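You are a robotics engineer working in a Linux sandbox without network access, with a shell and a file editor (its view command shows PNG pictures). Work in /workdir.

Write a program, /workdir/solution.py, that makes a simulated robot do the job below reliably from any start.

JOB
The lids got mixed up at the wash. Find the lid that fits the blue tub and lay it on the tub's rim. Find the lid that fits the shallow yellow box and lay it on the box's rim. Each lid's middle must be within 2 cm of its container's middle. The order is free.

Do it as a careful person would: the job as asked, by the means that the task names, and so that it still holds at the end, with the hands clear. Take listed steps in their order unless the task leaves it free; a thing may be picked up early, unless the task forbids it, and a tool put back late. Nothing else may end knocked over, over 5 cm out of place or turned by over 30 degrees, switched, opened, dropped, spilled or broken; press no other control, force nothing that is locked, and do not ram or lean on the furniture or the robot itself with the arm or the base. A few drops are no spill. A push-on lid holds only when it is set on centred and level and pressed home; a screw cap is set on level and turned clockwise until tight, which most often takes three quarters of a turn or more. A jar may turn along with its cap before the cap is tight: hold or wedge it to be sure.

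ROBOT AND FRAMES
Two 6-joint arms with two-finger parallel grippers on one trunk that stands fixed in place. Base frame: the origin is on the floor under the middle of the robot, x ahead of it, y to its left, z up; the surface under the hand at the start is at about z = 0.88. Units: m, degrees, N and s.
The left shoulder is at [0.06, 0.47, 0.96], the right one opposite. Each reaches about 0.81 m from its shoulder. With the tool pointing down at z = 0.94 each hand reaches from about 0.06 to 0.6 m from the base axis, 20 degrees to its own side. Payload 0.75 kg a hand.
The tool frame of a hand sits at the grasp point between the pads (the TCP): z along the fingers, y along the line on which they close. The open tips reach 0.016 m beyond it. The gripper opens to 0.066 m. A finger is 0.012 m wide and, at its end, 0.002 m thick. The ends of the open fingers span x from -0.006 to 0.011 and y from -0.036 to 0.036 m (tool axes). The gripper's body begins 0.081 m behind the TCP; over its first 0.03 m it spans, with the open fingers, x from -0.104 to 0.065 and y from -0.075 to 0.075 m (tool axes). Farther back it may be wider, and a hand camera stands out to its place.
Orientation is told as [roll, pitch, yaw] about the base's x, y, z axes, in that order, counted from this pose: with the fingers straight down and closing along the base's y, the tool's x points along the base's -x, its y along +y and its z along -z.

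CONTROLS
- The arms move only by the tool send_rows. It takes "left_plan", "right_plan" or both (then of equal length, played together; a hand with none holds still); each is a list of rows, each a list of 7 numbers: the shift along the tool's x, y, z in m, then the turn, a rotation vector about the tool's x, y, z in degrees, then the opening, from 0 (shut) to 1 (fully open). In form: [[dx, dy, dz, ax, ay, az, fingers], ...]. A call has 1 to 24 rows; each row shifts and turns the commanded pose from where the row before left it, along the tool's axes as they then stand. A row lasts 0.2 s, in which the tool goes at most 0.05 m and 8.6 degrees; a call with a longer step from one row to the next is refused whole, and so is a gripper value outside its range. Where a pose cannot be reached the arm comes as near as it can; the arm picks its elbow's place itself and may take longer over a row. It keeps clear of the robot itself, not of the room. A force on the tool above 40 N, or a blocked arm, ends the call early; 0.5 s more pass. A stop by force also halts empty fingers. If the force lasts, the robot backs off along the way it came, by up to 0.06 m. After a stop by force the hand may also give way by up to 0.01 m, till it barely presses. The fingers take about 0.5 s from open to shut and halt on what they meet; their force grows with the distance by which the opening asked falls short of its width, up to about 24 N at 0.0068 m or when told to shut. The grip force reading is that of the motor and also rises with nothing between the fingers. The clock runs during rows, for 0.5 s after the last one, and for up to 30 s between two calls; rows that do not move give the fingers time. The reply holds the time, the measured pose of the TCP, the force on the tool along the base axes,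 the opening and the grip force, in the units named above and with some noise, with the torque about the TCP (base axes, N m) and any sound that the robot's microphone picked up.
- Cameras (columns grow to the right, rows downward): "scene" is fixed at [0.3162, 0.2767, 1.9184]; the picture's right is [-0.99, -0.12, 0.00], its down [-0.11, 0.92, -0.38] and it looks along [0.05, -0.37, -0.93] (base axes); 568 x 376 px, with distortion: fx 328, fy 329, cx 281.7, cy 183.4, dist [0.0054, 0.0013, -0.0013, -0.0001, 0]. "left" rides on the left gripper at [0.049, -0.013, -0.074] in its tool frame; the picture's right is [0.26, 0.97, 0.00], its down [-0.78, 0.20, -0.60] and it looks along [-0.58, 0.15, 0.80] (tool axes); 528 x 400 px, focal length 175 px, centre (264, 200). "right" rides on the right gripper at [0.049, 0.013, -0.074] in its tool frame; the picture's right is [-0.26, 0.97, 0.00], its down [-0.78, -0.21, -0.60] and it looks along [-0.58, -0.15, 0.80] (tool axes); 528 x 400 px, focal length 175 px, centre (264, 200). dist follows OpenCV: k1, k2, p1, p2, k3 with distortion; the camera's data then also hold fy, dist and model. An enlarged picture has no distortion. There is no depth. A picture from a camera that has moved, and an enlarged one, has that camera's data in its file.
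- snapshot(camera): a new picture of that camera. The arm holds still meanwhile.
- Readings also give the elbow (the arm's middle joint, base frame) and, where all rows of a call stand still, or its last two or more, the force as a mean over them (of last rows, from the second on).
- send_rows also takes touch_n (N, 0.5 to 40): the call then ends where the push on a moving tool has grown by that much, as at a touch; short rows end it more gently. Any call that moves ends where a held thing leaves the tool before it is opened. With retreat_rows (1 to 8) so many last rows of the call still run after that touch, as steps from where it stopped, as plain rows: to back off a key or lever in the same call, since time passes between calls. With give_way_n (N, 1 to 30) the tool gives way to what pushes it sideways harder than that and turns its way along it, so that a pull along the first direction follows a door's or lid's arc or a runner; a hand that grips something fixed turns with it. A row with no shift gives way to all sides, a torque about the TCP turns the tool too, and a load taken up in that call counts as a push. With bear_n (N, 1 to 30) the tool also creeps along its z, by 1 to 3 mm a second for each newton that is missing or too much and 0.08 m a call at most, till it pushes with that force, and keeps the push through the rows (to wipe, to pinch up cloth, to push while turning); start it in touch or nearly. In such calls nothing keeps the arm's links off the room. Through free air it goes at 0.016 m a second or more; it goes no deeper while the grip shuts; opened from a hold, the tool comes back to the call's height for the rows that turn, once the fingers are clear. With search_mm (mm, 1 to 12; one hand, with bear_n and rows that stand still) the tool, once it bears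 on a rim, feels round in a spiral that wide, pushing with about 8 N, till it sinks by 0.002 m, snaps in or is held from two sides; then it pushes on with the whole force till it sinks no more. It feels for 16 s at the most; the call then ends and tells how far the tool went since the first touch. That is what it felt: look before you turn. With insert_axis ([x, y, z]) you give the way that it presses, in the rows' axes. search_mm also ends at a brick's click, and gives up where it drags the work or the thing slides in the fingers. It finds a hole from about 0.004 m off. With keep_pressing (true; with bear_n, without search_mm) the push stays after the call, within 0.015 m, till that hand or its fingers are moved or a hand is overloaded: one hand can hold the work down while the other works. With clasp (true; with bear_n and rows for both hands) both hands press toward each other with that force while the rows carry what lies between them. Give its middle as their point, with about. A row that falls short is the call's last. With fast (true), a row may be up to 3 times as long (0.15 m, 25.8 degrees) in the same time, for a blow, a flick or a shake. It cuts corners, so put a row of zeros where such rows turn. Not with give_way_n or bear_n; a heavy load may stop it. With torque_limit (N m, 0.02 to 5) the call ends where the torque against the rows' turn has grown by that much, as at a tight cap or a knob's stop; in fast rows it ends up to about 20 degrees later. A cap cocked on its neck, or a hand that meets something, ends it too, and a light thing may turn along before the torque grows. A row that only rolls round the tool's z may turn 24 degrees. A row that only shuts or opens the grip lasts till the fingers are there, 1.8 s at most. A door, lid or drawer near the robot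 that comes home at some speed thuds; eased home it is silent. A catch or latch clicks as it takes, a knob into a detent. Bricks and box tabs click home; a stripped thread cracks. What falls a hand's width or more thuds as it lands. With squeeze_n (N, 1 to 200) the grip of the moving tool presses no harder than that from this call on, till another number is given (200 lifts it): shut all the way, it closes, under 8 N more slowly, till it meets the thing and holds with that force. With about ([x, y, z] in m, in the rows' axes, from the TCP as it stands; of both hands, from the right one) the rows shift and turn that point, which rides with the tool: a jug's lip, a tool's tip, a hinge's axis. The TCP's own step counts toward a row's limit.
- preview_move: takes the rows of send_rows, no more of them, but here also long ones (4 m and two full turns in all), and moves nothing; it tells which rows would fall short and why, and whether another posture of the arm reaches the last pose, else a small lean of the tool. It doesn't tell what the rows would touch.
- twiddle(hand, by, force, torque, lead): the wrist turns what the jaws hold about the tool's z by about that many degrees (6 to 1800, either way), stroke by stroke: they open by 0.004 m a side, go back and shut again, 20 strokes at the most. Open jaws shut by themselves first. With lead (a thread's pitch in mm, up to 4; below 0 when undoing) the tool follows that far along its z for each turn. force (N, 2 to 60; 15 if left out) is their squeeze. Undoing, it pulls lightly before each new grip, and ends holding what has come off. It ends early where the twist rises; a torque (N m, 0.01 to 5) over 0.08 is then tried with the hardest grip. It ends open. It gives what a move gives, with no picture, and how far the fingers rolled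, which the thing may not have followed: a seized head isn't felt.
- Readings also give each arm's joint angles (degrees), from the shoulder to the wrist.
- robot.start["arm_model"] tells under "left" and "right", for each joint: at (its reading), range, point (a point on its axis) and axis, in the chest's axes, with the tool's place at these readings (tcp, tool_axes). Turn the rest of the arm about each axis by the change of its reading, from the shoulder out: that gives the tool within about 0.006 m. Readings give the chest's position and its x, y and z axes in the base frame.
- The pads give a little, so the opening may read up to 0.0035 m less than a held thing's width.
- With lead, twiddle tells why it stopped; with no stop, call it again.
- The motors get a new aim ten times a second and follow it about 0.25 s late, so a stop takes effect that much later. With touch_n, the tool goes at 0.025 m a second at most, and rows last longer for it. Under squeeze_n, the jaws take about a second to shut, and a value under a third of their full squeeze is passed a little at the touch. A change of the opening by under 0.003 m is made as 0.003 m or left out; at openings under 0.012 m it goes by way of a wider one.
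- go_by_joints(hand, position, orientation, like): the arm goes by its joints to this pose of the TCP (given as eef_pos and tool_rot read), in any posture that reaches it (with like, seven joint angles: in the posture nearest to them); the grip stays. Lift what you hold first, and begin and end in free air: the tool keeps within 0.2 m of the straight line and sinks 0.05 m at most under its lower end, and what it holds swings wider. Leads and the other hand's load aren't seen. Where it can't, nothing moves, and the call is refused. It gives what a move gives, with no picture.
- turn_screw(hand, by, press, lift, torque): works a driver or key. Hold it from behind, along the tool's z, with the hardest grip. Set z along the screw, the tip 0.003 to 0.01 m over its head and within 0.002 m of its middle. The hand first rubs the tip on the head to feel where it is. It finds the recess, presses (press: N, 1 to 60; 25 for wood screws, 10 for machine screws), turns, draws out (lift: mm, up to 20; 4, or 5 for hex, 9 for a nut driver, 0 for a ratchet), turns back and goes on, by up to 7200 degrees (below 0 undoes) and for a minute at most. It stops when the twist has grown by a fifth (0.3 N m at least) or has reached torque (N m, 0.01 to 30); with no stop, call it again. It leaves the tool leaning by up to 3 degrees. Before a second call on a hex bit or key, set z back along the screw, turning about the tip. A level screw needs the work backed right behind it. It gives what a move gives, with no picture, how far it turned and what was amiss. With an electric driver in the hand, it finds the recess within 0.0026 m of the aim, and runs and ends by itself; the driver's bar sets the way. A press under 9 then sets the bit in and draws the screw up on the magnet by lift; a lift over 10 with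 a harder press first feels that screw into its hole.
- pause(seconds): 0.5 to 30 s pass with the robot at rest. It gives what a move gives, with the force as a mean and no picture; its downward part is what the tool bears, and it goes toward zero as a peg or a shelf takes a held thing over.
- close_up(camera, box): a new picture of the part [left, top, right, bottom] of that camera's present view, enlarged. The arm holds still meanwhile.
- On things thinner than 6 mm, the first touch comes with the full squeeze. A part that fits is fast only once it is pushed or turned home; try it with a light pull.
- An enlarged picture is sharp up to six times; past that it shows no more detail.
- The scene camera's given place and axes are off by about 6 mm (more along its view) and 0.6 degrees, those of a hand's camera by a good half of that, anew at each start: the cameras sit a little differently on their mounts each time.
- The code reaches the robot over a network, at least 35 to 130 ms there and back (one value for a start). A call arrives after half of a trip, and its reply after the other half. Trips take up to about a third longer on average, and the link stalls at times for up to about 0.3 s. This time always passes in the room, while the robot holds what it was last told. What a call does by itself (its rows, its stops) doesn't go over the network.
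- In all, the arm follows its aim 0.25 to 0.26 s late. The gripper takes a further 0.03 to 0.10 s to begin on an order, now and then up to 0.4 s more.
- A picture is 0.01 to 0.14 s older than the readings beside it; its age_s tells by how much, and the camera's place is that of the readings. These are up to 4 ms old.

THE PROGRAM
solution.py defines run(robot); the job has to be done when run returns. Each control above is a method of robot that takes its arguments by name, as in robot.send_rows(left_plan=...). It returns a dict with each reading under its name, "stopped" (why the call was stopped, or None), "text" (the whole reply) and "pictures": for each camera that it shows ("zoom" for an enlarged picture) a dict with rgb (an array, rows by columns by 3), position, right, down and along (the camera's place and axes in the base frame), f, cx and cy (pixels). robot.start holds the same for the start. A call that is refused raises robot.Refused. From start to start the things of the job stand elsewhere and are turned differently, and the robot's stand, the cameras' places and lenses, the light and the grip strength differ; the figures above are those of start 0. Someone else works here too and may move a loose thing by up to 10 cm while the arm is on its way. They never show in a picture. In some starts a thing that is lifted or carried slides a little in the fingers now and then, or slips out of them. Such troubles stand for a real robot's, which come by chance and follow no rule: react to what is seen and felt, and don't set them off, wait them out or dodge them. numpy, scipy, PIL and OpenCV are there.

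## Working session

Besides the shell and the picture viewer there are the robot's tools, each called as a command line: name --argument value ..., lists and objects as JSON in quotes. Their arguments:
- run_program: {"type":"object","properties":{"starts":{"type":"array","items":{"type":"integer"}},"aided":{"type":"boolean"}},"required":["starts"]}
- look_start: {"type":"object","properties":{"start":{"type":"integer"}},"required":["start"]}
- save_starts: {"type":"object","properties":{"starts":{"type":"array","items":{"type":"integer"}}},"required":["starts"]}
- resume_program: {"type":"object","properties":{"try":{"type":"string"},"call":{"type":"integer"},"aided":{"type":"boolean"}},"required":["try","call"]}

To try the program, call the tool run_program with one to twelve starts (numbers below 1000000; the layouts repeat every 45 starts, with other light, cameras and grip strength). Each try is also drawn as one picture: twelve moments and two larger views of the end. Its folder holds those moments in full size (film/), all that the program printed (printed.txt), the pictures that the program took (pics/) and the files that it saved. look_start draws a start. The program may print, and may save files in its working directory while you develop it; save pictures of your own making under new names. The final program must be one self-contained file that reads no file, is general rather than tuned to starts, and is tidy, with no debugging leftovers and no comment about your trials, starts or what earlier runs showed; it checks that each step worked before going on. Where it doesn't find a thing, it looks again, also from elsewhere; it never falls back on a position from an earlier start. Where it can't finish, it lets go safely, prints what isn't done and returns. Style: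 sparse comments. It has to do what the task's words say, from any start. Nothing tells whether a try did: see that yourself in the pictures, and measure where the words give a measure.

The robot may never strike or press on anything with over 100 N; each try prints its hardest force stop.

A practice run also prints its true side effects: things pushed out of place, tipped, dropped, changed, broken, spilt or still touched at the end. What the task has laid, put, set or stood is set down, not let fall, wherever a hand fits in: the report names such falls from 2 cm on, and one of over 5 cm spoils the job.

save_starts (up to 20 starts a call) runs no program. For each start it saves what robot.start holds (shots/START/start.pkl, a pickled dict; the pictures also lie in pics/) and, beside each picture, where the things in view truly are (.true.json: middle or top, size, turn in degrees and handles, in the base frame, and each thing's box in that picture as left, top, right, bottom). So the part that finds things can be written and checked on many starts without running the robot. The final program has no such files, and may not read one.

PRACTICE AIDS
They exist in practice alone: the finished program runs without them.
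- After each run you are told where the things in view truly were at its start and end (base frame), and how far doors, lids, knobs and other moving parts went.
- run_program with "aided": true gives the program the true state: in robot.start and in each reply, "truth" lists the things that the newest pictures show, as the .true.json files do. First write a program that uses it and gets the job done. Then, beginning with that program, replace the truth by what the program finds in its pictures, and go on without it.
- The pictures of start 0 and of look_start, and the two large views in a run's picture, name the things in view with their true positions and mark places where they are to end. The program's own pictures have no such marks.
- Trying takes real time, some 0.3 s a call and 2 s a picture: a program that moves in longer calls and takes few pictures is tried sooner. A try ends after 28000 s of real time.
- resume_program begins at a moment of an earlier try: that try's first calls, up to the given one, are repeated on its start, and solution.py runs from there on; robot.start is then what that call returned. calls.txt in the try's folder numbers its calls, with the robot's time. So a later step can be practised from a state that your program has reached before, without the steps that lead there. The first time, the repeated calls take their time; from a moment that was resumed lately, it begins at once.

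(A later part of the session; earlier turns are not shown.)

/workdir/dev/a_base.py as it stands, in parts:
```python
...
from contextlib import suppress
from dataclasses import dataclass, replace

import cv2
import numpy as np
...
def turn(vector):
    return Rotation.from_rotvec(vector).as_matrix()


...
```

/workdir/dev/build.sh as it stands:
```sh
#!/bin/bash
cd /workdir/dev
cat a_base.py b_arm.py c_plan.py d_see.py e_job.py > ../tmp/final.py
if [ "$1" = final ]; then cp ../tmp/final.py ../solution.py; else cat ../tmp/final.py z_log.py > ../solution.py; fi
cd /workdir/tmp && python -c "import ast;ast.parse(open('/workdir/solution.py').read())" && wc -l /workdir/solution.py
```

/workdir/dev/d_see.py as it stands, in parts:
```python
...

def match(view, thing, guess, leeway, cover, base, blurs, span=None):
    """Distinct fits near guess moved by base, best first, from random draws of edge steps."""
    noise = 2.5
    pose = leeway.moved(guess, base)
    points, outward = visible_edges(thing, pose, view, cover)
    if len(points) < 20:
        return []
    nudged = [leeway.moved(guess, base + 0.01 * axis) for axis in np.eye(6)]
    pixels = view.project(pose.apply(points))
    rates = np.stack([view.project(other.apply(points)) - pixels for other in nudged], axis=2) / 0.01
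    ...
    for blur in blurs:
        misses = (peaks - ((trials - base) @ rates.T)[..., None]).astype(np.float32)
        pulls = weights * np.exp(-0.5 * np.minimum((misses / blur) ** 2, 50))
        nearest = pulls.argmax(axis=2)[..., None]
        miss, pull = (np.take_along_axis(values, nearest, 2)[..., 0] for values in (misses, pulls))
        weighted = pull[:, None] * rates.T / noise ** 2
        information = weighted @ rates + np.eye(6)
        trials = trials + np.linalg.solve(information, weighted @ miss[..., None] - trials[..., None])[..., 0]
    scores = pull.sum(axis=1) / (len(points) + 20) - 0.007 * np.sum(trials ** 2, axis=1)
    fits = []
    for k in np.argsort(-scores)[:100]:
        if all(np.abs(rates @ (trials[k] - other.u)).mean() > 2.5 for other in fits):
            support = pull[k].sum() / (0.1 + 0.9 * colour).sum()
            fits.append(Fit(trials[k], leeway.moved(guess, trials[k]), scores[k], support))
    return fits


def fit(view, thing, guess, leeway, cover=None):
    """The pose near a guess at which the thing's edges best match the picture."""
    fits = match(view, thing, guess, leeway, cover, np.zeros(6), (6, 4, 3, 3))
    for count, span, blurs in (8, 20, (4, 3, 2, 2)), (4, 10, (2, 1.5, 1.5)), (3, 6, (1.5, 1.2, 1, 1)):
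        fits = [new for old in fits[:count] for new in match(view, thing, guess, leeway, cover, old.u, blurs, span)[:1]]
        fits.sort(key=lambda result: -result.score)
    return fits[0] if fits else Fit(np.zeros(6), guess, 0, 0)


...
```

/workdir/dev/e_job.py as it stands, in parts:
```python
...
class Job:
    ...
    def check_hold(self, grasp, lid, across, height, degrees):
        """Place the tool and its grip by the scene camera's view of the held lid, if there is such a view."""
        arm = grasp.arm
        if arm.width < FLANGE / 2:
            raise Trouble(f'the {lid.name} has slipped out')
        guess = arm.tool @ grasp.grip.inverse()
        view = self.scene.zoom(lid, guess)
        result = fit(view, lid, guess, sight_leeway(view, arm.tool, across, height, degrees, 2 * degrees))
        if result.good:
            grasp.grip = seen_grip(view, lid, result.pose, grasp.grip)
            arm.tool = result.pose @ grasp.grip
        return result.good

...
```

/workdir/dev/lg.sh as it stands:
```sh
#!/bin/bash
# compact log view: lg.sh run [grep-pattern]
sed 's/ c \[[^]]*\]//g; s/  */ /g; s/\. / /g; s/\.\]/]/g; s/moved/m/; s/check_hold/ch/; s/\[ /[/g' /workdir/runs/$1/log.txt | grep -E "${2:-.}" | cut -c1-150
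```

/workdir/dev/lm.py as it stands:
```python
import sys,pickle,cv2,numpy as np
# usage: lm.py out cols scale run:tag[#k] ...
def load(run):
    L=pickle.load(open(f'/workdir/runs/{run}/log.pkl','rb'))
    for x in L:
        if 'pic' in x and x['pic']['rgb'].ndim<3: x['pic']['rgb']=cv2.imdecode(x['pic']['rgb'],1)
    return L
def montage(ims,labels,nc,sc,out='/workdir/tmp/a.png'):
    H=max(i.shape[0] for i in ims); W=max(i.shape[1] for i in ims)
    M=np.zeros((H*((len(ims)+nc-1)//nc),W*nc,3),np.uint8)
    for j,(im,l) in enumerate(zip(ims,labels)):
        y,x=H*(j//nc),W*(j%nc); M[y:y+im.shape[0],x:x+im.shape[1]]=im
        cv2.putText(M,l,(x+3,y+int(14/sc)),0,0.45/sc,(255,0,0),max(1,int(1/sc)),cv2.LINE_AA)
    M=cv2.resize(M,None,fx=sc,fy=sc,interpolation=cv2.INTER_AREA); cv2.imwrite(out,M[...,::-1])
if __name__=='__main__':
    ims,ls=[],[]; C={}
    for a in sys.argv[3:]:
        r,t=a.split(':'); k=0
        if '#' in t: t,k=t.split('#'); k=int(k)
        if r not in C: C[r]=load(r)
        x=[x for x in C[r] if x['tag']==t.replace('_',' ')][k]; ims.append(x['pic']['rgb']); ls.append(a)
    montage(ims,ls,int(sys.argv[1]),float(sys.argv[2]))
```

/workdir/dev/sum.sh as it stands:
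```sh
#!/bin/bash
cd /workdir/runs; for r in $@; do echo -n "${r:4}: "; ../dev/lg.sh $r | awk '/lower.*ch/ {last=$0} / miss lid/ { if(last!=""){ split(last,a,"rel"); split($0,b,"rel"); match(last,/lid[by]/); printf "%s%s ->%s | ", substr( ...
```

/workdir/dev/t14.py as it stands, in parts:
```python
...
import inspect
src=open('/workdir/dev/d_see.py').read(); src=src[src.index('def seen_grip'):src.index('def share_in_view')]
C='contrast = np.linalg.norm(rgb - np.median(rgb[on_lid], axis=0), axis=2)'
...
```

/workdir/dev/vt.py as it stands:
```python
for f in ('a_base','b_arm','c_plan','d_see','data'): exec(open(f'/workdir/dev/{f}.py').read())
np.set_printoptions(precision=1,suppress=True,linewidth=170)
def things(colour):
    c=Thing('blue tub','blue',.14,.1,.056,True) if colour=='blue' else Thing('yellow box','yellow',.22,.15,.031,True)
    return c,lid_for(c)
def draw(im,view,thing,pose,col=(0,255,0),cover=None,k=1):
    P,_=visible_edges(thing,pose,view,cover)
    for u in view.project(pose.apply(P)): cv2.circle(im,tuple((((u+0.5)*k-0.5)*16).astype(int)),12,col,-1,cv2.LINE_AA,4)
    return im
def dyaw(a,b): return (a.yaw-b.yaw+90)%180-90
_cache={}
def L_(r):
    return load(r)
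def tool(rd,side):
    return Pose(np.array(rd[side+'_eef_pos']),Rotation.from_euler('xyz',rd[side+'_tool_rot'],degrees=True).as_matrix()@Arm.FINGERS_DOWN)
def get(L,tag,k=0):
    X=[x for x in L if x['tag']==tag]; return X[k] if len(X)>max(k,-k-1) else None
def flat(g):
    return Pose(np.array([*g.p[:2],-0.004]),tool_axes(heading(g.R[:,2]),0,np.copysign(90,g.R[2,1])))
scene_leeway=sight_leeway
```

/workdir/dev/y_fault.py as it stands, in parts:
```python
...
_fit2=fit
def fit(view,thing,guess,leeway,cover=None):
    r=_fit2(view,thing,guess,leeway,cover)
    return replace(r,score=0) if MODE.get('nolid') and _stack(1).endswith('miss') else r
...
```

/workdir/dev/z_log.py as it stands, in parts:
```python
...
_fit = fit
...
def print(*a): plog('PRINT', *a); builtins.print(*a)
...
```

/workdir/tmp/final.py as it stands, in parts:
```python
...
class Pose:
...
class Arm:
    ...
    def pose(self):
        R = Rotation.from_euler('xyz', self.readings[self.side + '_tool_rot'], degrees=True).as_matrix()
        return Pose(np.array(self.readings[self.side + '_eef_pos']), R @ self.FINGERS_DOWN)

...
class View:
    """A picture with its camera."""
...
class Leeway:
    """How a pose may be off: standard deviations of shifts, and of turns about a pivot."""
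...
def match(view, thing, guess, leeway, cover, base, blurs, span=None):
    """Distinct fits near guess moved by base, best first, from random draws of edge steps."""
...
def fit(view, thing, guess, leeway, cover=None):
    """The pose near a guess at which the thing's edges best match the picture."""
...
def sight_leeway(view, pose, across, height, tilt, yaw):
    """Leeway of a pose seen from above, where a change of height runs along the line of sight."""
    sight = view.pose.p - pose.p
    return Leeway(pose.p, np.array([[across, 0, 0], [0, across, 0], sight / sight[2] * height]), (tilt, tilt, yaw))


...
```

```bash
cd /workdir/dev; cat v.py; python v.py 3 0.9 039_start33:13,14,16,18,19,22; cd ../runs; ../dev/sum.sh 040_start*[0-9]; for r in 040_start*; do echo $r; ../dev/lg.sh $r 'likeliest|NOTE|REFUSED|PRINT|FAULT|SOUND' | head -12; done
```

```text
# usage: v.py cols scale run:idx,idx ... ; overlays fits (green) and guesses (red)
exec(open('/workdir/dev/vt.py').read())
ims=[];ls=[]
for a in sys.argv[3:]:
    r,ii=a.split(':'); L=load(r)
    for i in ii.split(','):
        x=L[int(i)]; im=x['pic']['rgb'].copy()
        for f in x['fits'][-1:] if x['tag']!='search' else sorted(x['fits'],key=lambda f:f['score'])[-1:]:
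            v=View({**x['pic'],'position':f['cam']}); th=things('blue' if 'blue' in f['name'] else 'yellow')[f['name'].startswith('lid')]
            P=Pose(*f['guess']); cv2.polylines(im,[v.project(P.apply(outline(th,count=2)[0])).astype(np.int32)],True,(255,0,0),1,cv2.LINE_AA)
            draw(im,v,th,Pose(*f['pose']))
        ims.append(im); ls.append(r+' #'+i+' '+x['tag'])
montage(ims,ls,int(sys.argv[1]),float(sys.argv[2]))
start193: b [-29 -11 30] y0 t9 -> [-24 -4 10] y1 t28 | b [-1 -24 20] y0 t6 -> [-1 -26 7] y0 t3 | y [11 -24 19] y0 t1 -> [11 -25 8] y0 t0 | pushes 3 
start225: b [23 -7 30] y0 t5 -> [21 -2 10] y0 t30 | b [29 1 23] y0 t6 -> [29 2 7] y1 t2 | y [-6 -35 14] y0 t2 -> [-6 -36 8] y0 t0 | pushes 3 
start27: b [27 5 29] y1 t9 -> [21 3 10] y1 t28 | b [32 0 18] y0 t9 -> [33 1 7] y1 t2 | y [5 -35 21] y0 t3 -> [6 -37 8] y-0 t0 | pushes 2 
start49: b [25 -1 20] y0 t12 -> [29 -2 7] y-1 t2 | y [0 -40 15] y0 t3 -> [-1 -41 6] y0 t2 | pushes 2 
start65: b [-22 12 31] y0 t8 -> [-16 3 9] y-2 t32 | b [-26 0 20] y1 t8 -> [-27 1 7] y1 t2 | y [-11 -33 24] y0 t2 -> [5 -53 8] y-2 t0 | pushes 2 
040_start193
FAULT sideblue
 #25 miss/likeliest/hand_fit blub s0.42 u0.55 m [-8.6 10.5 2.7] 1.9 err [-10 -3 3] rel [-24 -4 10] y1 t28
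 #26 miss/likeliest/hand_fit lidb s0.40 u0.57 m [1.7 15.7 11.5] 7.7 err [2 7 7] rel [-24 -4 10] y1 t28
 #27 miss/likeliest/hand_fit lidb s0.67 u0.73 m [-8.8 13 7.9] 2.1 err [-9 -1 1] rel [-24 -4 10] y1 t28
FAULT sideyellow
040_start225
FAULT sideblue
 #25 miss/likeliest/hand_fit lidb s0.25 u0.31 BAD m [24.3 29.1 -7.7] 3.5 err [21 5 -12] rel [21 -2 10] y0 t30
 #26 miss/likeliest/hand_fit lidb s0.54 u0.60 m [10.5 19.7 7.3] 3.0 err [7 1 -2] rel [21 -2 10] y0 t30
FAULT sideyellow
040_start27
FAULT sideblue
 #25 miss/likeliest/hand_fit lidb s0.23 u0.30 BAD m [34.3 42 -11.3] 0.8 err [48 37 -16] rel [21 3 10] y1 t28
 #26 miss/likeliest/hand_fit lidb s0.49 u0.54 m [7.8 21.8 5.5] 2.1 err [21 18 3] rel [21 3 10] y1 t28
FAULT sideyellow
040_start49
 #25 miss/likeliest/hand_fit blub s0.47 u0.59 m [-46.7 35 40.3] 4.5 err [-35 24 40] rel [29 -2 7] y-1 t2
 #26 miss/likeliest/hand_fit lidb s0.76 u0.84 m [-28.4 28.7 13.4] 4.6 err [-17 15 12] rel [29 -2 7] y-1 t2
 #33 miss/likeliest/hand_fit blub s0.47 u0.57 m [-32.3 18.2 26.3] 3.9 err [-20 7 26] rel [-1 -3 4] y0 t0
 #34 miss/likeliest/hand_fit lidb s0.75 u0.82 m [-26.3 29.6 5.1] 3.1 err [-15 19 7] rel [-1 -3 4] y0 t0
 #55 miss/likeliest/hand_fit yely s0.40 u0.55 m [-62.9 26.4 11.8] 2.6 err [-54 13 25] rel [-1 -41 6] y0 t2
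 #56 miss/likeliest/hand_fit lidy s0.69 u0.75 m [-12.4 30.3 -3.9] 2.9 err [-2 16 9] rel [-1 -41 6] y0 t2
 #63 miss/likeliest/hand_fit yely s0.50 u0.57 m [-20.7 27.5 7.8] 3.0 err [-11 14 21] rel [-1 1 4] y0 t0
 #64 miss/likeliest/hand_fit lidy s0.68 u0.75 m [-12.2 28.4 -6 ] 2.5 err [-4 17 9] rel [-1 1 4] y0 t0
 #67 unfinished/miss/likeliest/hand_fit blub s0.47 u0.56 m [-32.2 17.9 26.4] 3.9 err [-20 7 26] rel [-1 -3 4] y0 t0
 #68 unfinished/miss/likeliest/hand_fit lidb s0.74 u0.82 m [-26.3 29.6 4.9] 3.2 err [-15 19 7] rel [-1 -3 4] y0 t0
 #71 unfinished/miss/likeliest/hand_fit yely s0.50 u0.57 m [-20.8 27.3 8.2] 2.9 err [-11 14 22] rel [-1 1 4] y0 t0
 #72 unfinished/miss/likeliest/hand_fit lidy s0.69 u0.76 m [-12.5 28.1 -5.6] 2.4 err [-4 16 9] rel [-1 1 4] y0 t0
040_start65
FAULT sideblue
 #25 miss/likeliest/hand_fit blub s0.45 u0.55 m [15.6 -16.4 0.3] 2.0 err [23 -12 0] rel [-16 3 9] y-2 t32
 #26 miss/likeliest/hand_fit lidb s0.18 u0.28 BAD m [12.1 -26 21.5] 5.5 err [12 -23 18] rel [-16 3 9] y-2 t32
 #27 miss/likeliest/hand_fit lidb s0.47 u0.52 m [13.1 -11.5 10.2] 2.6 err [22 -8 6] rel [-16 3 9] y-2 t32
FAULT sideyellow
```

View /workdir/tmp/a.png

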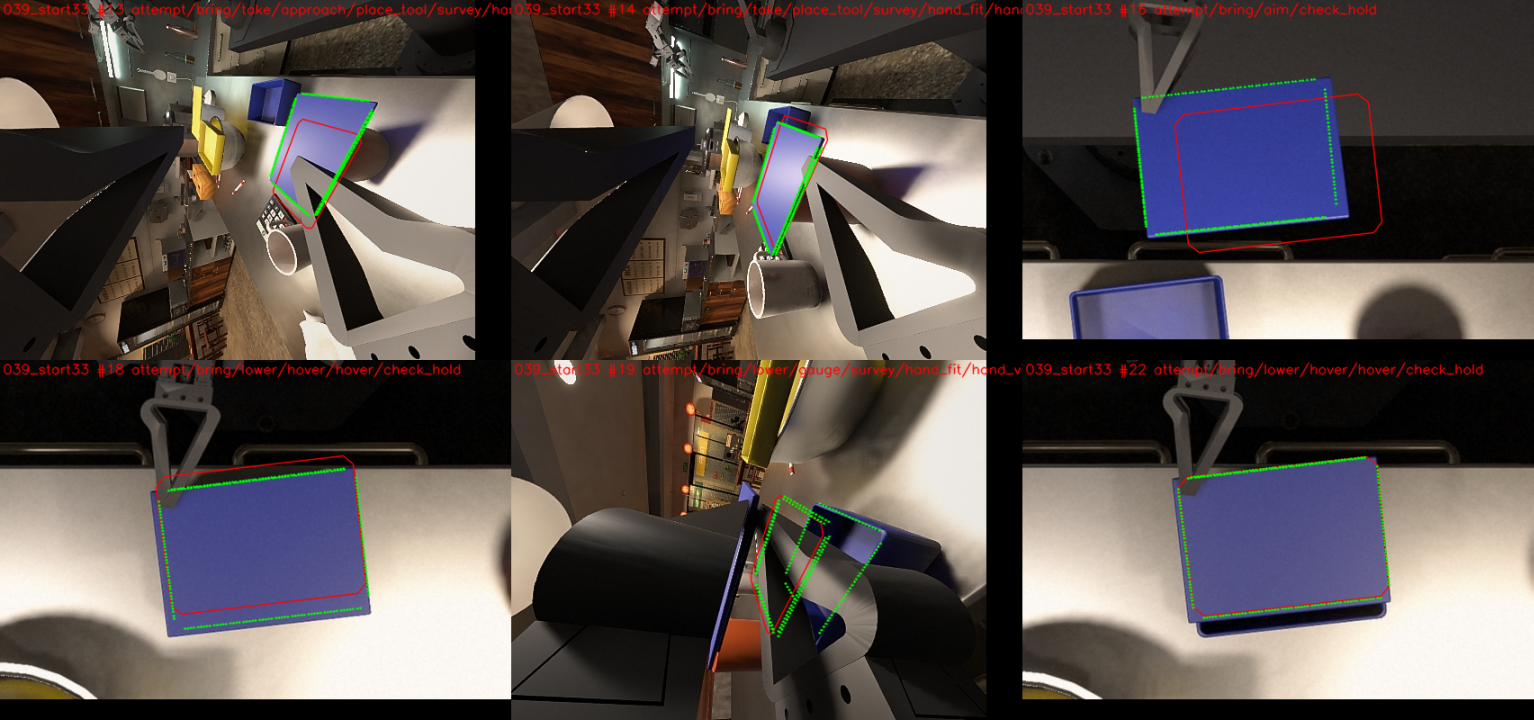

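```bash
cd /workdir/dev; cat vt.py; cat t29.py | head -30
```

```text
for f in ('a_base','b_arm','c_plan','d_see','data'): exec(open(f'/workdir/dev/{f}.py').read())
np.set_printoptions(precision=1,suppress=True,linewidth=170)
def things(colour):
    c=Thing('blue tub','blue',.14,.1,.056,True) if colour=='blue' else Thing('yellow box','yellow',.22,.15,.031,True)
    return c,lid_for(c)
def draw(im,view,thing,pose,col=(0,255,0),cover=None,k=1):
    P,_=visible_edges(thing,pose,view,cover)
    for u in view.project(pose.apply(P)): cv2.circle(im,tuple((((u+0.5)*k-0.5)*16).astype(int)),12,col,-1,cv2.LINE_AA,4)
    return im
def dyaw(a,b): return (a.yaw-b.yaw+90)%180-90
_cache={}
def L_(r):
    return load(r)
def tool(rd,side):
    return Pose(np.array(rd[side+'_eef_pos']),Rotation.from_euler('xyz',rd[side+'_tool_rot'],degrees=True).as_matrix()@Arm.FINGERS_DOWN)
def get(L,tag,k=0):
    X=[x for x in L if x['tag']==tag]; return X[k] if len(X)>max(k,-k-1) else None
def flat(g):
    return Pose(np.array([*g.p[:2],-0.004]),tool_axes(heading(g.R[:,2]),0,np.copysign(90,g.R[2,1])))
scene_leeway=sight_leeway
exec(open('/workdir/dev/vt.py').read())
from multiprocessing import Pool
def test(v,c,l,g):
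    a=fit(v,l,g,sight_leeway(v,g,0.012,0.002,2,7)); w=fit(v,l,g,sight_leeway(v,g,0.012,0.005,10,7)); b=fit(v,c,g+-UP*0.006,sight_leeway(v,g,0.012,0.002,0,7))
    return a.score,a.support,w.score,w.pose.tilt/100,b.score,b.support
def one(r):
    out=[]
    for i,x in enumerate(load(r)):
        if not x['fits']: continue
        f=x['fits'][0]; col='blue' if 'blue' in f['name'] else 'yellow'; c,l=things(col); V=lambda:View({**x['pic'],'position':f['cam']},f['cast'])
        if 'attempt/miss/check_lid' in x['tag']: out.append(('laid',col,*test(V(),c,l,Pose(*f['guess']))))
        if x['tag'].endswith('search') and not f['name'].startswith('lid'): out.append(('bare',col,*test(V(),c,l,Pose(*f['pose'])+UP*0.006)))
    return out
if __name__=='__main__':
    R=sum(Pool(6).map(one,sorted(os.path.basename(p) for a in sys.argv[1:] for p in glob.glob('/workdir/runs/'+a))),[])
    for k in ('laid','bare'):
      for col in ('blue','yellow'):
        A=np.array([x[2:] for x in R if x[:2]==(k,col)])*100; P=lambda v:np.percentile(v,[0,5,50,95,100]).round().astype(int)
        print(k,col,len(A),'flat',P(A[:,0]),'sup',P(A[:,1]),'wide-flat',P(A[:,2]-A[:,0]),'tilt',P(A[:,3]),'bare-flat',P(A[:,4]-A[:,0]),'bare-wide',P(A[:,4]-A[:,2]))
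```

```bash
cd /workdir/dev; cat data.py; cat > t33.py <<'E'
exec(open('/workdir/dev/vt.py').read())
L=load('039_start33'); x=L[16]; f=x['fits'][0]; c,l=things('blue')
v=View({**x['pic'],'position':f['cam']},f['cast']); g=Pose(*f['guess']); lw=Leeway(*f['leeway'])
print(lw.degrees, v.size)
fits=match(v,l,g,lw,None,np.zeros(6),(6,4,3,3))
for r in fits[:10]: print('%.2f'%r.score,r.u,(r.pose.p-g.p)*1000)
for count, span, blurs in (8, 20, (4, 3, 2, 2)), (4, 10, (2, 1.5, 1.5)), (3, 6, (1.5, 1.2, 1, 1)):
    fits = [new for old in fits[:count] for new in match(v, l, g, lw, None, old.u, blurs, span)[:1]]
    fits.sort(key=lambda result: -result.score)
    print(span)
    for r in fits[:10]: print('%.2f'%r.score,r.u,(r.pose.p-g.p)*1000)
p=Pose(*f['pose']); s=v.pose.p-p.p
for rise in (0.02,0.04,0.06):
    g2=p+s/s[2]*rise
    r=fit(v,l,g2,sight_leeway(v,g2,0.02,0.02,4,8)); print(rise,'%.2f'%r.score,r.u,(r.pose.p-g.p)*1000,r.pose.tilt)
print(x['truth']['blue tub lid'], g.p, g.tilt, p.tilt)
cv2.imwrite('/workdir/tmp/a.png',cv2.resize(draw(x['pic']['rgb'].copy(),v,l,r.pose),None,fx=2,fy=2)[...,::-1])
E
python t33.py
```

```text
import pickle,glob,json,cv2,numpy as np,os,sys,time
sys.path.insert(0,'/workdir/dev')
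from lm import load,montage
RUNS=sorted(os.path.basename(os.path.dirname(p)) for p in glob.glob('/workdir/runs/0[01][09]_*/log.pkl'))
NAMES={'blue':('blue tub','blue tub lid'),'yellow':('yellow food box','yellow food box lid')}
def true_pose(x):
    return Pose(np.array([*x['centre'][:2],x['centre'][2]+x['size'][2]/2]),rot_z(x['yaw']+(90 if 'yellow' in x['name'] else 0)))
(4, 4, 8) [568 377]
0.62 [-0.6 -1.6 -0.4 -0.2  0.2 -0.1] [-13.2 -31.2  -9.9]
20
0.66 [-0.7 -1.6 -0.4 -0.2  0.2 -0.1] [-13.8 -31.4 -10.3]
10
0.66 [-0.7 -1.6 -0.5 -0.1  0.2 -0.1] [-13.8 -31.4 -10.2]
6
0.65 [-0.7 -1.6 -0.4 -0.1  0.2 -0.1] [-13.8 -31.4 -10.1]
0.02 0.67 [-0.  0. -1. -0.  0.  0.] [-13.8 -31.4  -9.8] 0.8223565005071505
0.04 0.65 [-0.   0.  -1.9 -0.  -0.2  0. ] [-13.6 -31.4  -8. ] 0.1524684180850286
0.06 0.63 [-0.   0.2 -0.9  0.3 -2.4 -0. ] [ -8.9 -31.6  31.3] 8.827137041470273
{'name': 'blue tub lid', 'centre': [0.236, 0.031, 1.154], 'size': [0.144, 0.104, 0.008], 'yaw': -84.0, 'tilt': 8, 'foot_top_z': [1.142, 1.165]} [0.2 0.1 1.1] 0.7594116470539605 0.8232194057211817
```

View /workdir/tmp/a.png

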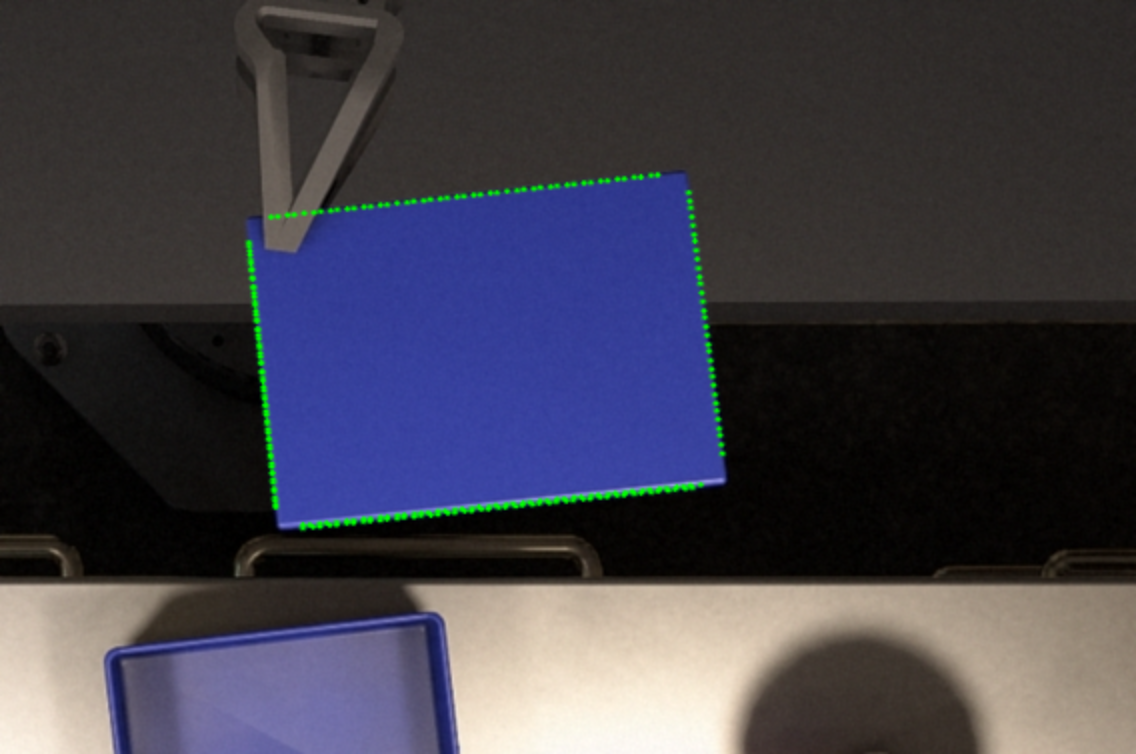

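```bash
cd /workdir/dev; cat lm.py | head -14; ls ../runs/*/log.pkl | cut -d/ -f3 | cut -c1-3 | uniq -c | tr '\n' ' '; cat > t34.py <<'E'
exec(open('/workdir/dev/vt.py').read())
from multiprocessing import Pool
def one(r):
    out=[]
    try: L=load(r)
    except Exception as e: return out
    for i,x in enumerate(L):
        if not x.get('fits') or not x['tag'].endswith('aim/check_hold') or not x['truth']: continue
        f=x['fits'][0]; col='blue' if 'blue' in f['name'] else 'yellow'
        T=x['truth'].get(NAMES[col][1]); Tc=x['truth'].get(NAMES[col][0])
        if not T or not Tc: continue
        z=T['centre'][2]+0.004
        if z<1.05: continue
        out.append((r,i,col,(f['guess'][0][2]-z)*1000,(f['pose'][0][2]-z)*1000,T.get('tilt',0),f['score']))
    return out
if __name__=='__main__':
    R=sum(Pool(6).map(one,sorted(os.path.basename(os.path.dirname(p)) for p in glob.glob('/workdir/runs/0[234]*/log.pkl'))),[])
    pickle.dump(R,open('/workdir/tmp/aims.pkl','wb'))
    for col in ('blue','yellow'):
        A=np.array([x[3:] for x in R if x[2]==col]); P=lambda v:np.percentile(v,[0,2,10,50,90,98,100]).round().astype(int)
        print(col,len(A),'guess',P(A[:,0]),'fit',P(A[:,1]),'tilt',P(A[:,2]))
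    for x in sorted(R,key=lambda x:-abs(x[4]))[:14]: print(x[:3],np.round(x[3:],2))
E
python t34.py
```

```text
import sys,pickle,cv2,numpy as np
# usage: lm.py out cols scale run:tag[#k] ...
def load(run):
    L=pickle.load(open(f'/workdir/runs/{run}/log.pkl','rb'))
    for x in L:
        if 'pic' in x and x['pic']['rgb'].ndim<3: x['pic']['rgb']=cv2.imdecode(x['pic']['rgb'],1)
    return L
def montage(ims,labels,nc,sc,out='/workdir/tmp/a.png'):
    H=max(i.shape[0] for i in ims); W=max(i.shape[1] for i in ims)
    M=np.zeros((H*((len(ims)+nc-1)//nc),W*nc,3),np.uint8)
    for j,(im,l) in enumerate(zip(ims,labels)):
        y,x=H*(j//nc),W*(j%nc); M[y:y+im.shape[0],x:x+im.shape[1]]=im
        cv2.putText(M,l,(x+3,y+int(14/sc)),0,0.45/sc,(255,0,0),max(1,int(1/sc)),cv2.LINE_AA)
    M=cv2.resize(M,None,fx=sc,fy=sc,interpolation=cv2.INTER_AREA); cv2.imwrite(out,M[...,::-1])
      1 004       1 005       1 007       1 008       8 009      12 010       2 012       4 013       6 016      12 017       1 018       8 021       6 022       9 027       5 028       1 030      12 031       8 032       8 033       6 034       4 036       8 039       5 040 blue 29 guess [-36 -32 -13  -2  12  18  19] fit [-39 -25  -8  -2  13  16  17] tilt [ 0  0  1  2  5  9 10]
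yellow 28 guess [-21 -21 -17   6  14  36  42] fit [-10 -10  -7  -3   6  12  17] tilt [0 0 1 2 6 6 7]
('039_start33', 16, 'blue') [-29.1 -39.2   8.    0.7]
('039_start40', 41, 'yellow') [41.8 17.5  6.   0.5]
('022_start187', 16, 'blue') [ 6.  17.2  3.   0.8]
('032_start76', 16, 'blue') [ -7.7 -14.4   2.    0.7]
('039_start40', 16, 'blue') [19.  14.2  3.   0.7]
('022_start187', 62, 'blue') [ 6.7 13.6  2.   0.7]
('032_start72', 16, 'blue') [ 8.4 13.4  0.   0.8]
('032_start27', 16, 'blue') [10.8 12.8  1.   0.8]
('039_start27', 16, 'blue') [11.4 12.6  1.   0.8]
('030_start27', 16, 'blue') [10.5 12.2  0.   0.8]
('022_start189', 55, 'blue') [16.6 11.6  2.   0.7]
('032_start66', 41, 'yellow') [-16.  -10.2   4.    0.6]
('039_start32', 42, 'yellow') [-21.4  -9.5   3.    0.7]
('022_start181', 16, 'blue') [-3.6 -8.4  1.   0.7]
```

```bash
cd /workdir/dev; cp d_see.py ../tmp/d_see_039.py; cp e_job.py ../tmp/e_job_039.py; python - <<'E'
s=open('d_see.py').read()
s=s.replace('''def match(view, thing, guess, leeway, cover, base, blurs, span=None):
    """Distinct fits near guess moved by base, best first, from random draws of edge steps."""''','''def match(view, thing, guess, leeway, cover, whole, base, blurs, span=None):
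    """Distinct fits near guess moved by base, best first, from random draws of edge steps."""''')
s=s.replace('''    scores = pull.sum(axis=1) / (len(points) + 20) - 0.007 * np.sum(trials ** 2, axis=1)
''','''    scores = pull.sum(axis=1) / (len(points) + 20) - 0.007 * np.sum(trials ** 2, axis=1)
    sides = np.hstack([outward[:, :2], -outward[:, :2]]) > 0.5
    scores += whole * np.min(pull @ sides / (sides.sum(axis=0) + 1), axis=1)
''')
s=s.replace('''def fit(view, thing, guess, leeway, cover=None):
    """The pose near a guess at which the thing's edges best match the picture."""
    fits = match(view, thing, guess, leeway, cover, np.zeros(6), (6, 4, 3, 3))
    for count, span, blurs in (8, 20, (4, 3, 2, 2)), (4, 10, (2, 1.5, 1.5)), (3, 6, (1.5, 1.2, 1, 1)):
        fits = [new for old in fits[:count] for new in match(view, thing, guess, leeway, cover, old.u, blurs, span)[:1]]
''','''def fit(view, thing, guess, leeway, cover=None, whole=0.0):
    """The pose near a guess at which the thing's edges best match the picture.

    whole is extra weight on the worst side, for when it takes all four to tell the distance.
    """
    near = partial(match, view, thing, guess, leeway, cover, whole)
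    fits = near(np.zeros(6), (6, 4, 3, 3))
    for count, span, blurs in (8, 20, (4, 3, 2, 2)), (4, 10, (2, 1.5, 1.5)), (3, 6, (1.5, 1.2, 1, 1)):
        fits = [new for old in fits[:count] for new in near(old.u, blurs, span)[:1]]
''')
open('d_see.py','w').write(s)
s=open('a_base.py').read()
s=s.replace('from dataclasses import dataclass, replace\n','from dataclasses import dataclass, replace\nfrom functools import partial\n')
open('a_base.py','w').write(s)
E
cat > t35.py <<'E'
exec(open('/workdir/dev/vt.py').read())
from multiprocessing import Pool
CF=[(0,.02,4),(0.3,.02,4),(0.3,.025,5),(0.6,.025,5)]
def one(a):
    r,i,col=a[:3]; x=load(r)[i]; f=x['fits'][0]; c,l=things(col)
    v=View({**x['pic'],'position':f['cam']},f['cast']); g=Pose(*f['guess']); piv=f['leeway'][0]
    z=x['truth'][NAMES[col][1]]['centre'][2]+0.004
    rng=np.random.default_rng(i+int(r.split('start')[1])); out=[]
    for k in range(5):
        g2,p2=g,piv
        if k:
            s=v.pose.p-g.p; d=s/s[2]*(z-g.p[2]+[0,-.035,.035,-.025,.025][k])+np.array([*rng.normal(0,.01,2),0]); a_=rng.uniform(0,6.28)
            R=turn(np.radians(6)*np.array([np.cos(a_),np.sin(a_),0])); g2=Pose(g.p+d,R@g.R); p2=piv+d
        out.append([(fit(v,l,g2,sight_leeway(v,Pose(p2,g.R),0.02,h,t,8),None,w).pose.p[2]-z)*1000 for w,h,t in CF])
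    return out
if __name__=='__main__':
    R=pickle.load(open('/workdir/tmp/aims.pkl','rb'))
    O=np.array(Pool(6).map(one,R)); P=lambda v:np.percentile(v,[0,2,10,50,90,98,100]).round().astype(int)
    for col in ('blue','yellow'):
        m=np.array([x[2]==col for x in R])
        for j,cf in enumerate(CF): print(col,cf,'real',P(O[m,0,j]),'perturbed',P(O[m,1:,j]), (np.abs(O[m,1:,j])>22).sum())
E
time OMP_NUM_THREADS=1 OPENBLAS_NUM_THREADS=1 python t35.py
```

```text
blue (0, 0.02, 4) real [-39 -25  -8  -2  13  16  17] perturbed [-62 -41  -9   0  15  17  19] 4
blue (0.3, 0.02, 4) real [-12 -10  -7  -1  13  16  17] perturbed [-16 -10  -8   0  14  17  19] 0
blue (0.3, 0.025, 5) real [-13 -10  -7  -1  14  15  17] perturbed [-16 -10  -8   0  14  17  19] 0
blue (0.6, 0.025, 5) real [-13 -10  -7  -1  14  15  17] perturbed [-17 -10  -8   0  14  17  19] 0
yellow (0, 0.02, 4) real [-10 -10  -7  -3   6  12  17] perturbed [-12 -12  -8  -2   7  12  15] 0
yellow (0.3, 0.02, 4) real [-10 -10  -8  -3   6  11  17] perturbed [-12 -12  -7  -3   6  12  15] 0
yellow (0.3, 0.025, 5) real [-10 -10  -8  -4   6  11  17] perturbed [-12 -11  -8  -3   6  14  16] 0
yellow (0.6, 0.025, 5) real [-10 -10  -8  -4   6  11  17] perturbed [-12 -11  -8  -3   6  14  16] 0
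real	1m28.296s
user	2m45.581s
sys	0m1.728s
```

```bash
cd /workdir/dev; python - <<'E'
s=open('e_job.py').read()
old='''        result = fit(view, lid, guess, sight_leeway(view, arm.tool, across, height, degrees, 2 * degrees))
'''
new='''        leeway = sight_leeway(view, arm.tool, across, height, degrees, 2 * degrees)
        result = fit(view, lid, guess, leeway, whole=0.3 if height else 0)
'''
assert old in s
open('e_job.py','w').write(s.replace(old,new))
s=open('z_log.py').read()
s=s.replace("def fit(view, thing, guess, leeway, cover=None):\n    r = _fit(view, thing, guess, leeway, cover);","def fit(view, thing, guess, leeway, cover=None, whole=0):\n    r = _fit(view, thing, guess, leeway, cover, whole);")
open('z_log.py','w').write(s)
s=open('y_fault.py').read()
s=s.replace("def fit(view,thing,guess,leeway,cover=None):\n    r=_fit2(view,thing,guess,leeway,cover)","def fit(view,thing,guess,leeway,cover=None,whole=0):\n    r=_fit2(view,thing,guess,leeway,cover,whole)")
open('y_fault.py','w').write(s)
E
./build.sh; cd ../runs; head -c 0 /dev/null; grep -n "" 039_start33/calls.txt | sed -n 22,40p | cut -c1-140; python - <<'E'
import pickle,numpy as np
for r,idx in (('039_start33',(12,13,14,15,16)),('039_start34',(23,24,25,26))):
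    L=pickle.load(open(f'/workdir/runs/{r}/log.pkl','rb'))
    for i in idx: x=L[i]; print(r,i,x['tag'][-30:],x['rd']['t'],x['rd']['left_joint angles'],x['rd']['left_eef_pos'],x['rd']['left_tool_rot'])
E
```

```text
1266 /workdir/solution.py
22:22 27.3 s send_rows
23:23 27.4 s snapshot
24:24 28.5 s send_rows
25:25 29.3 s send_rows
26:26 30.1 s send_rows
27:27 31.7 s send_rows
28:28 32.5 s send_rows
29:29 34.0 s send_rows
30:30 35.0 s send_rows
31:31 36.2 s send_rows
32:32 37.4 s send_rows
33:33 37.5 s snapshot
34:34 42.9 s send_rows
35:35 46.1 s send_rows
36:36 47.9 s send_rows
37:37 48.0 s close_up
38:38 48.2 s close_up
39:39 49.9 s send_rows
40:40 51.9 s send_rows
039_start33 12 ake/approach/lookout/hand_view 6.6 [-35.0, -44.2, 0.0, 105.1, 0.1, 70.4, 0.0] [0.2613, 0.6109, 1.231] [-0.2, -48.8, 35.2]
039_start33 13 tool/survey/hand_fit/hand_view 23.9 [-3.5, -0.5, 0.0, 94.8, -111.2, -101.2, 172.1] [0.3827, 0.3067, 1.1704] [-70.2, 0.9, -9.7]
039_start33 14 tool/survey/hand_fit/hand_view 27.3 [-7.9, 3.5, 0.0, 115.4, -104.0, -104.3, 150.0] [0.358, 0.3217, 1.0938] [-85.1, 1.5, -11.2]
039_start33 15 pt/bring/aim/lookout/hand_view 37.4 [-2.1, 0.2, 0.0, 114.5, -91.7, -102.9, 157.0] [0.3571, 0.286, 1.148] [-93.8, 1.5, -10.4]
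039_start33 16 attempt/bring/aim/check_hold 47.9 [98.4, 26.0, 0.0, 78.7, 87.3, -95.9, 14.8] [0.1891, -0.0117, 1.1418] [-94.1, 0.5, 86.6]
039_start34 23 g/lower/hover/hover/check_hold 55.0 [72.3, 40.6, 0.0, 79.3, 102.6, -91.5, -149.4] [0.3897, 0.077, 0.964] [79.8, 0.1, -64.7]
039_start34 24 g/lower/hover/hover/check_hold 56.0 [72.5, 42.0, 0.0, 79.3, 101.6, -92.1, -148.2] [0.3895, 0.0766, 0.9569] [81.2, 0.3, -64.7]
039_start34 25 attempt/bring/seen_past 56.0 [72.5, 42.0, 0.0, 79.3, 101.6, -92.1, -148.2] [0.3895, 0.0766, 0.9569] [81.2, 0.3, -64.7]
039_start34 26 attempt/miss 68.2 [-35.1, -44.2, 0.0, 105.1, 0.2, 70.0, -0.2] [0.2621, 0.6113, 1.2319] [0.0, -49.1, 34.9]
```

```bash
cd /workdir/dev; ./build.sh final; cd ..; awk 'length>120{print FILENAME": "FNR": "length}' solution.py; python -m pyflakes solution.py 2>&1 | head; python -m pycodestyle --max-line-length=120 solution.py 2>&1 | head; python - <<'E'
import ast,re,collections
s=open('/workdir/solution.py').read(); t=ast.parse(s)
names=[n.name for n in ast.walk(t) if isinstance(n,(ast.FunctionDef,ast.ClassDef))]+[x.id for n in t.body if isinstance(n,ast.Assign) for x in n.targets if isinstance(x,ast.Name)]
names+=[a.asname or a.name for n in t.body if isinstance(n,(ast.Import,ast.ImportFrom)) for a in n.names]
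print('unused',[n for n in names if len(re.findall(r'\b'+n+r'\b',s))<2])
L=s.split('\n')
for i,l in enumerate(L):
    if re.match(r'(def|class|@)',l) and not L[i-1].startswith('@') and not (L[i-1]=='' and L[i-2]=='' and L[i-3]!=''): print('spacing',i+1,l)
for f in ast.walk(t):
    if isinstance(f,ast.FunctionDef):
        st={n.id for n in ast.walk(f) if isinstance(n,ast.Name) and isinstance(n.ctx,ast.Store)}|{a.arg for a in f.args.args}
        ld={n.id for n in ast.walk(f) if isinstance(n,ast.Name) and isinstance(n.ctx,ast.Load)}
        u=st-ld-{'_','self'}
        if u: print('unused local',f.name,u)
E
grep -n '#' solution.py; grep -nE 'open\(|pickle|truth|import os|time\.' solution.py
```

```text
1195 /workdir/solution.py
python3.13: No module named pyflakes
python3.13: No module named pycodestyle
unused ['__matmul__', '__add__']
291:# The hand as balls (x, y, z, radius) in the tool frame: rail, camera, bracket, motor, wrist, finger roots.
439:        # Close to the robot the counter is least likely to be cluttered.
502:# Corners round one finger in the tool frame, with y counted from its pad.
632:        # A lid's top is plain: steps with further steps inside them belong to something else.
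743:        # Slopes are squared as complex numbers, so that opposite ones add up and crossing ones cancel.
962:                # The pads have caught the thin flange or nothing, so the tool is further back than it seemed.
1141:        # From above, a tilt hardly shows.
```

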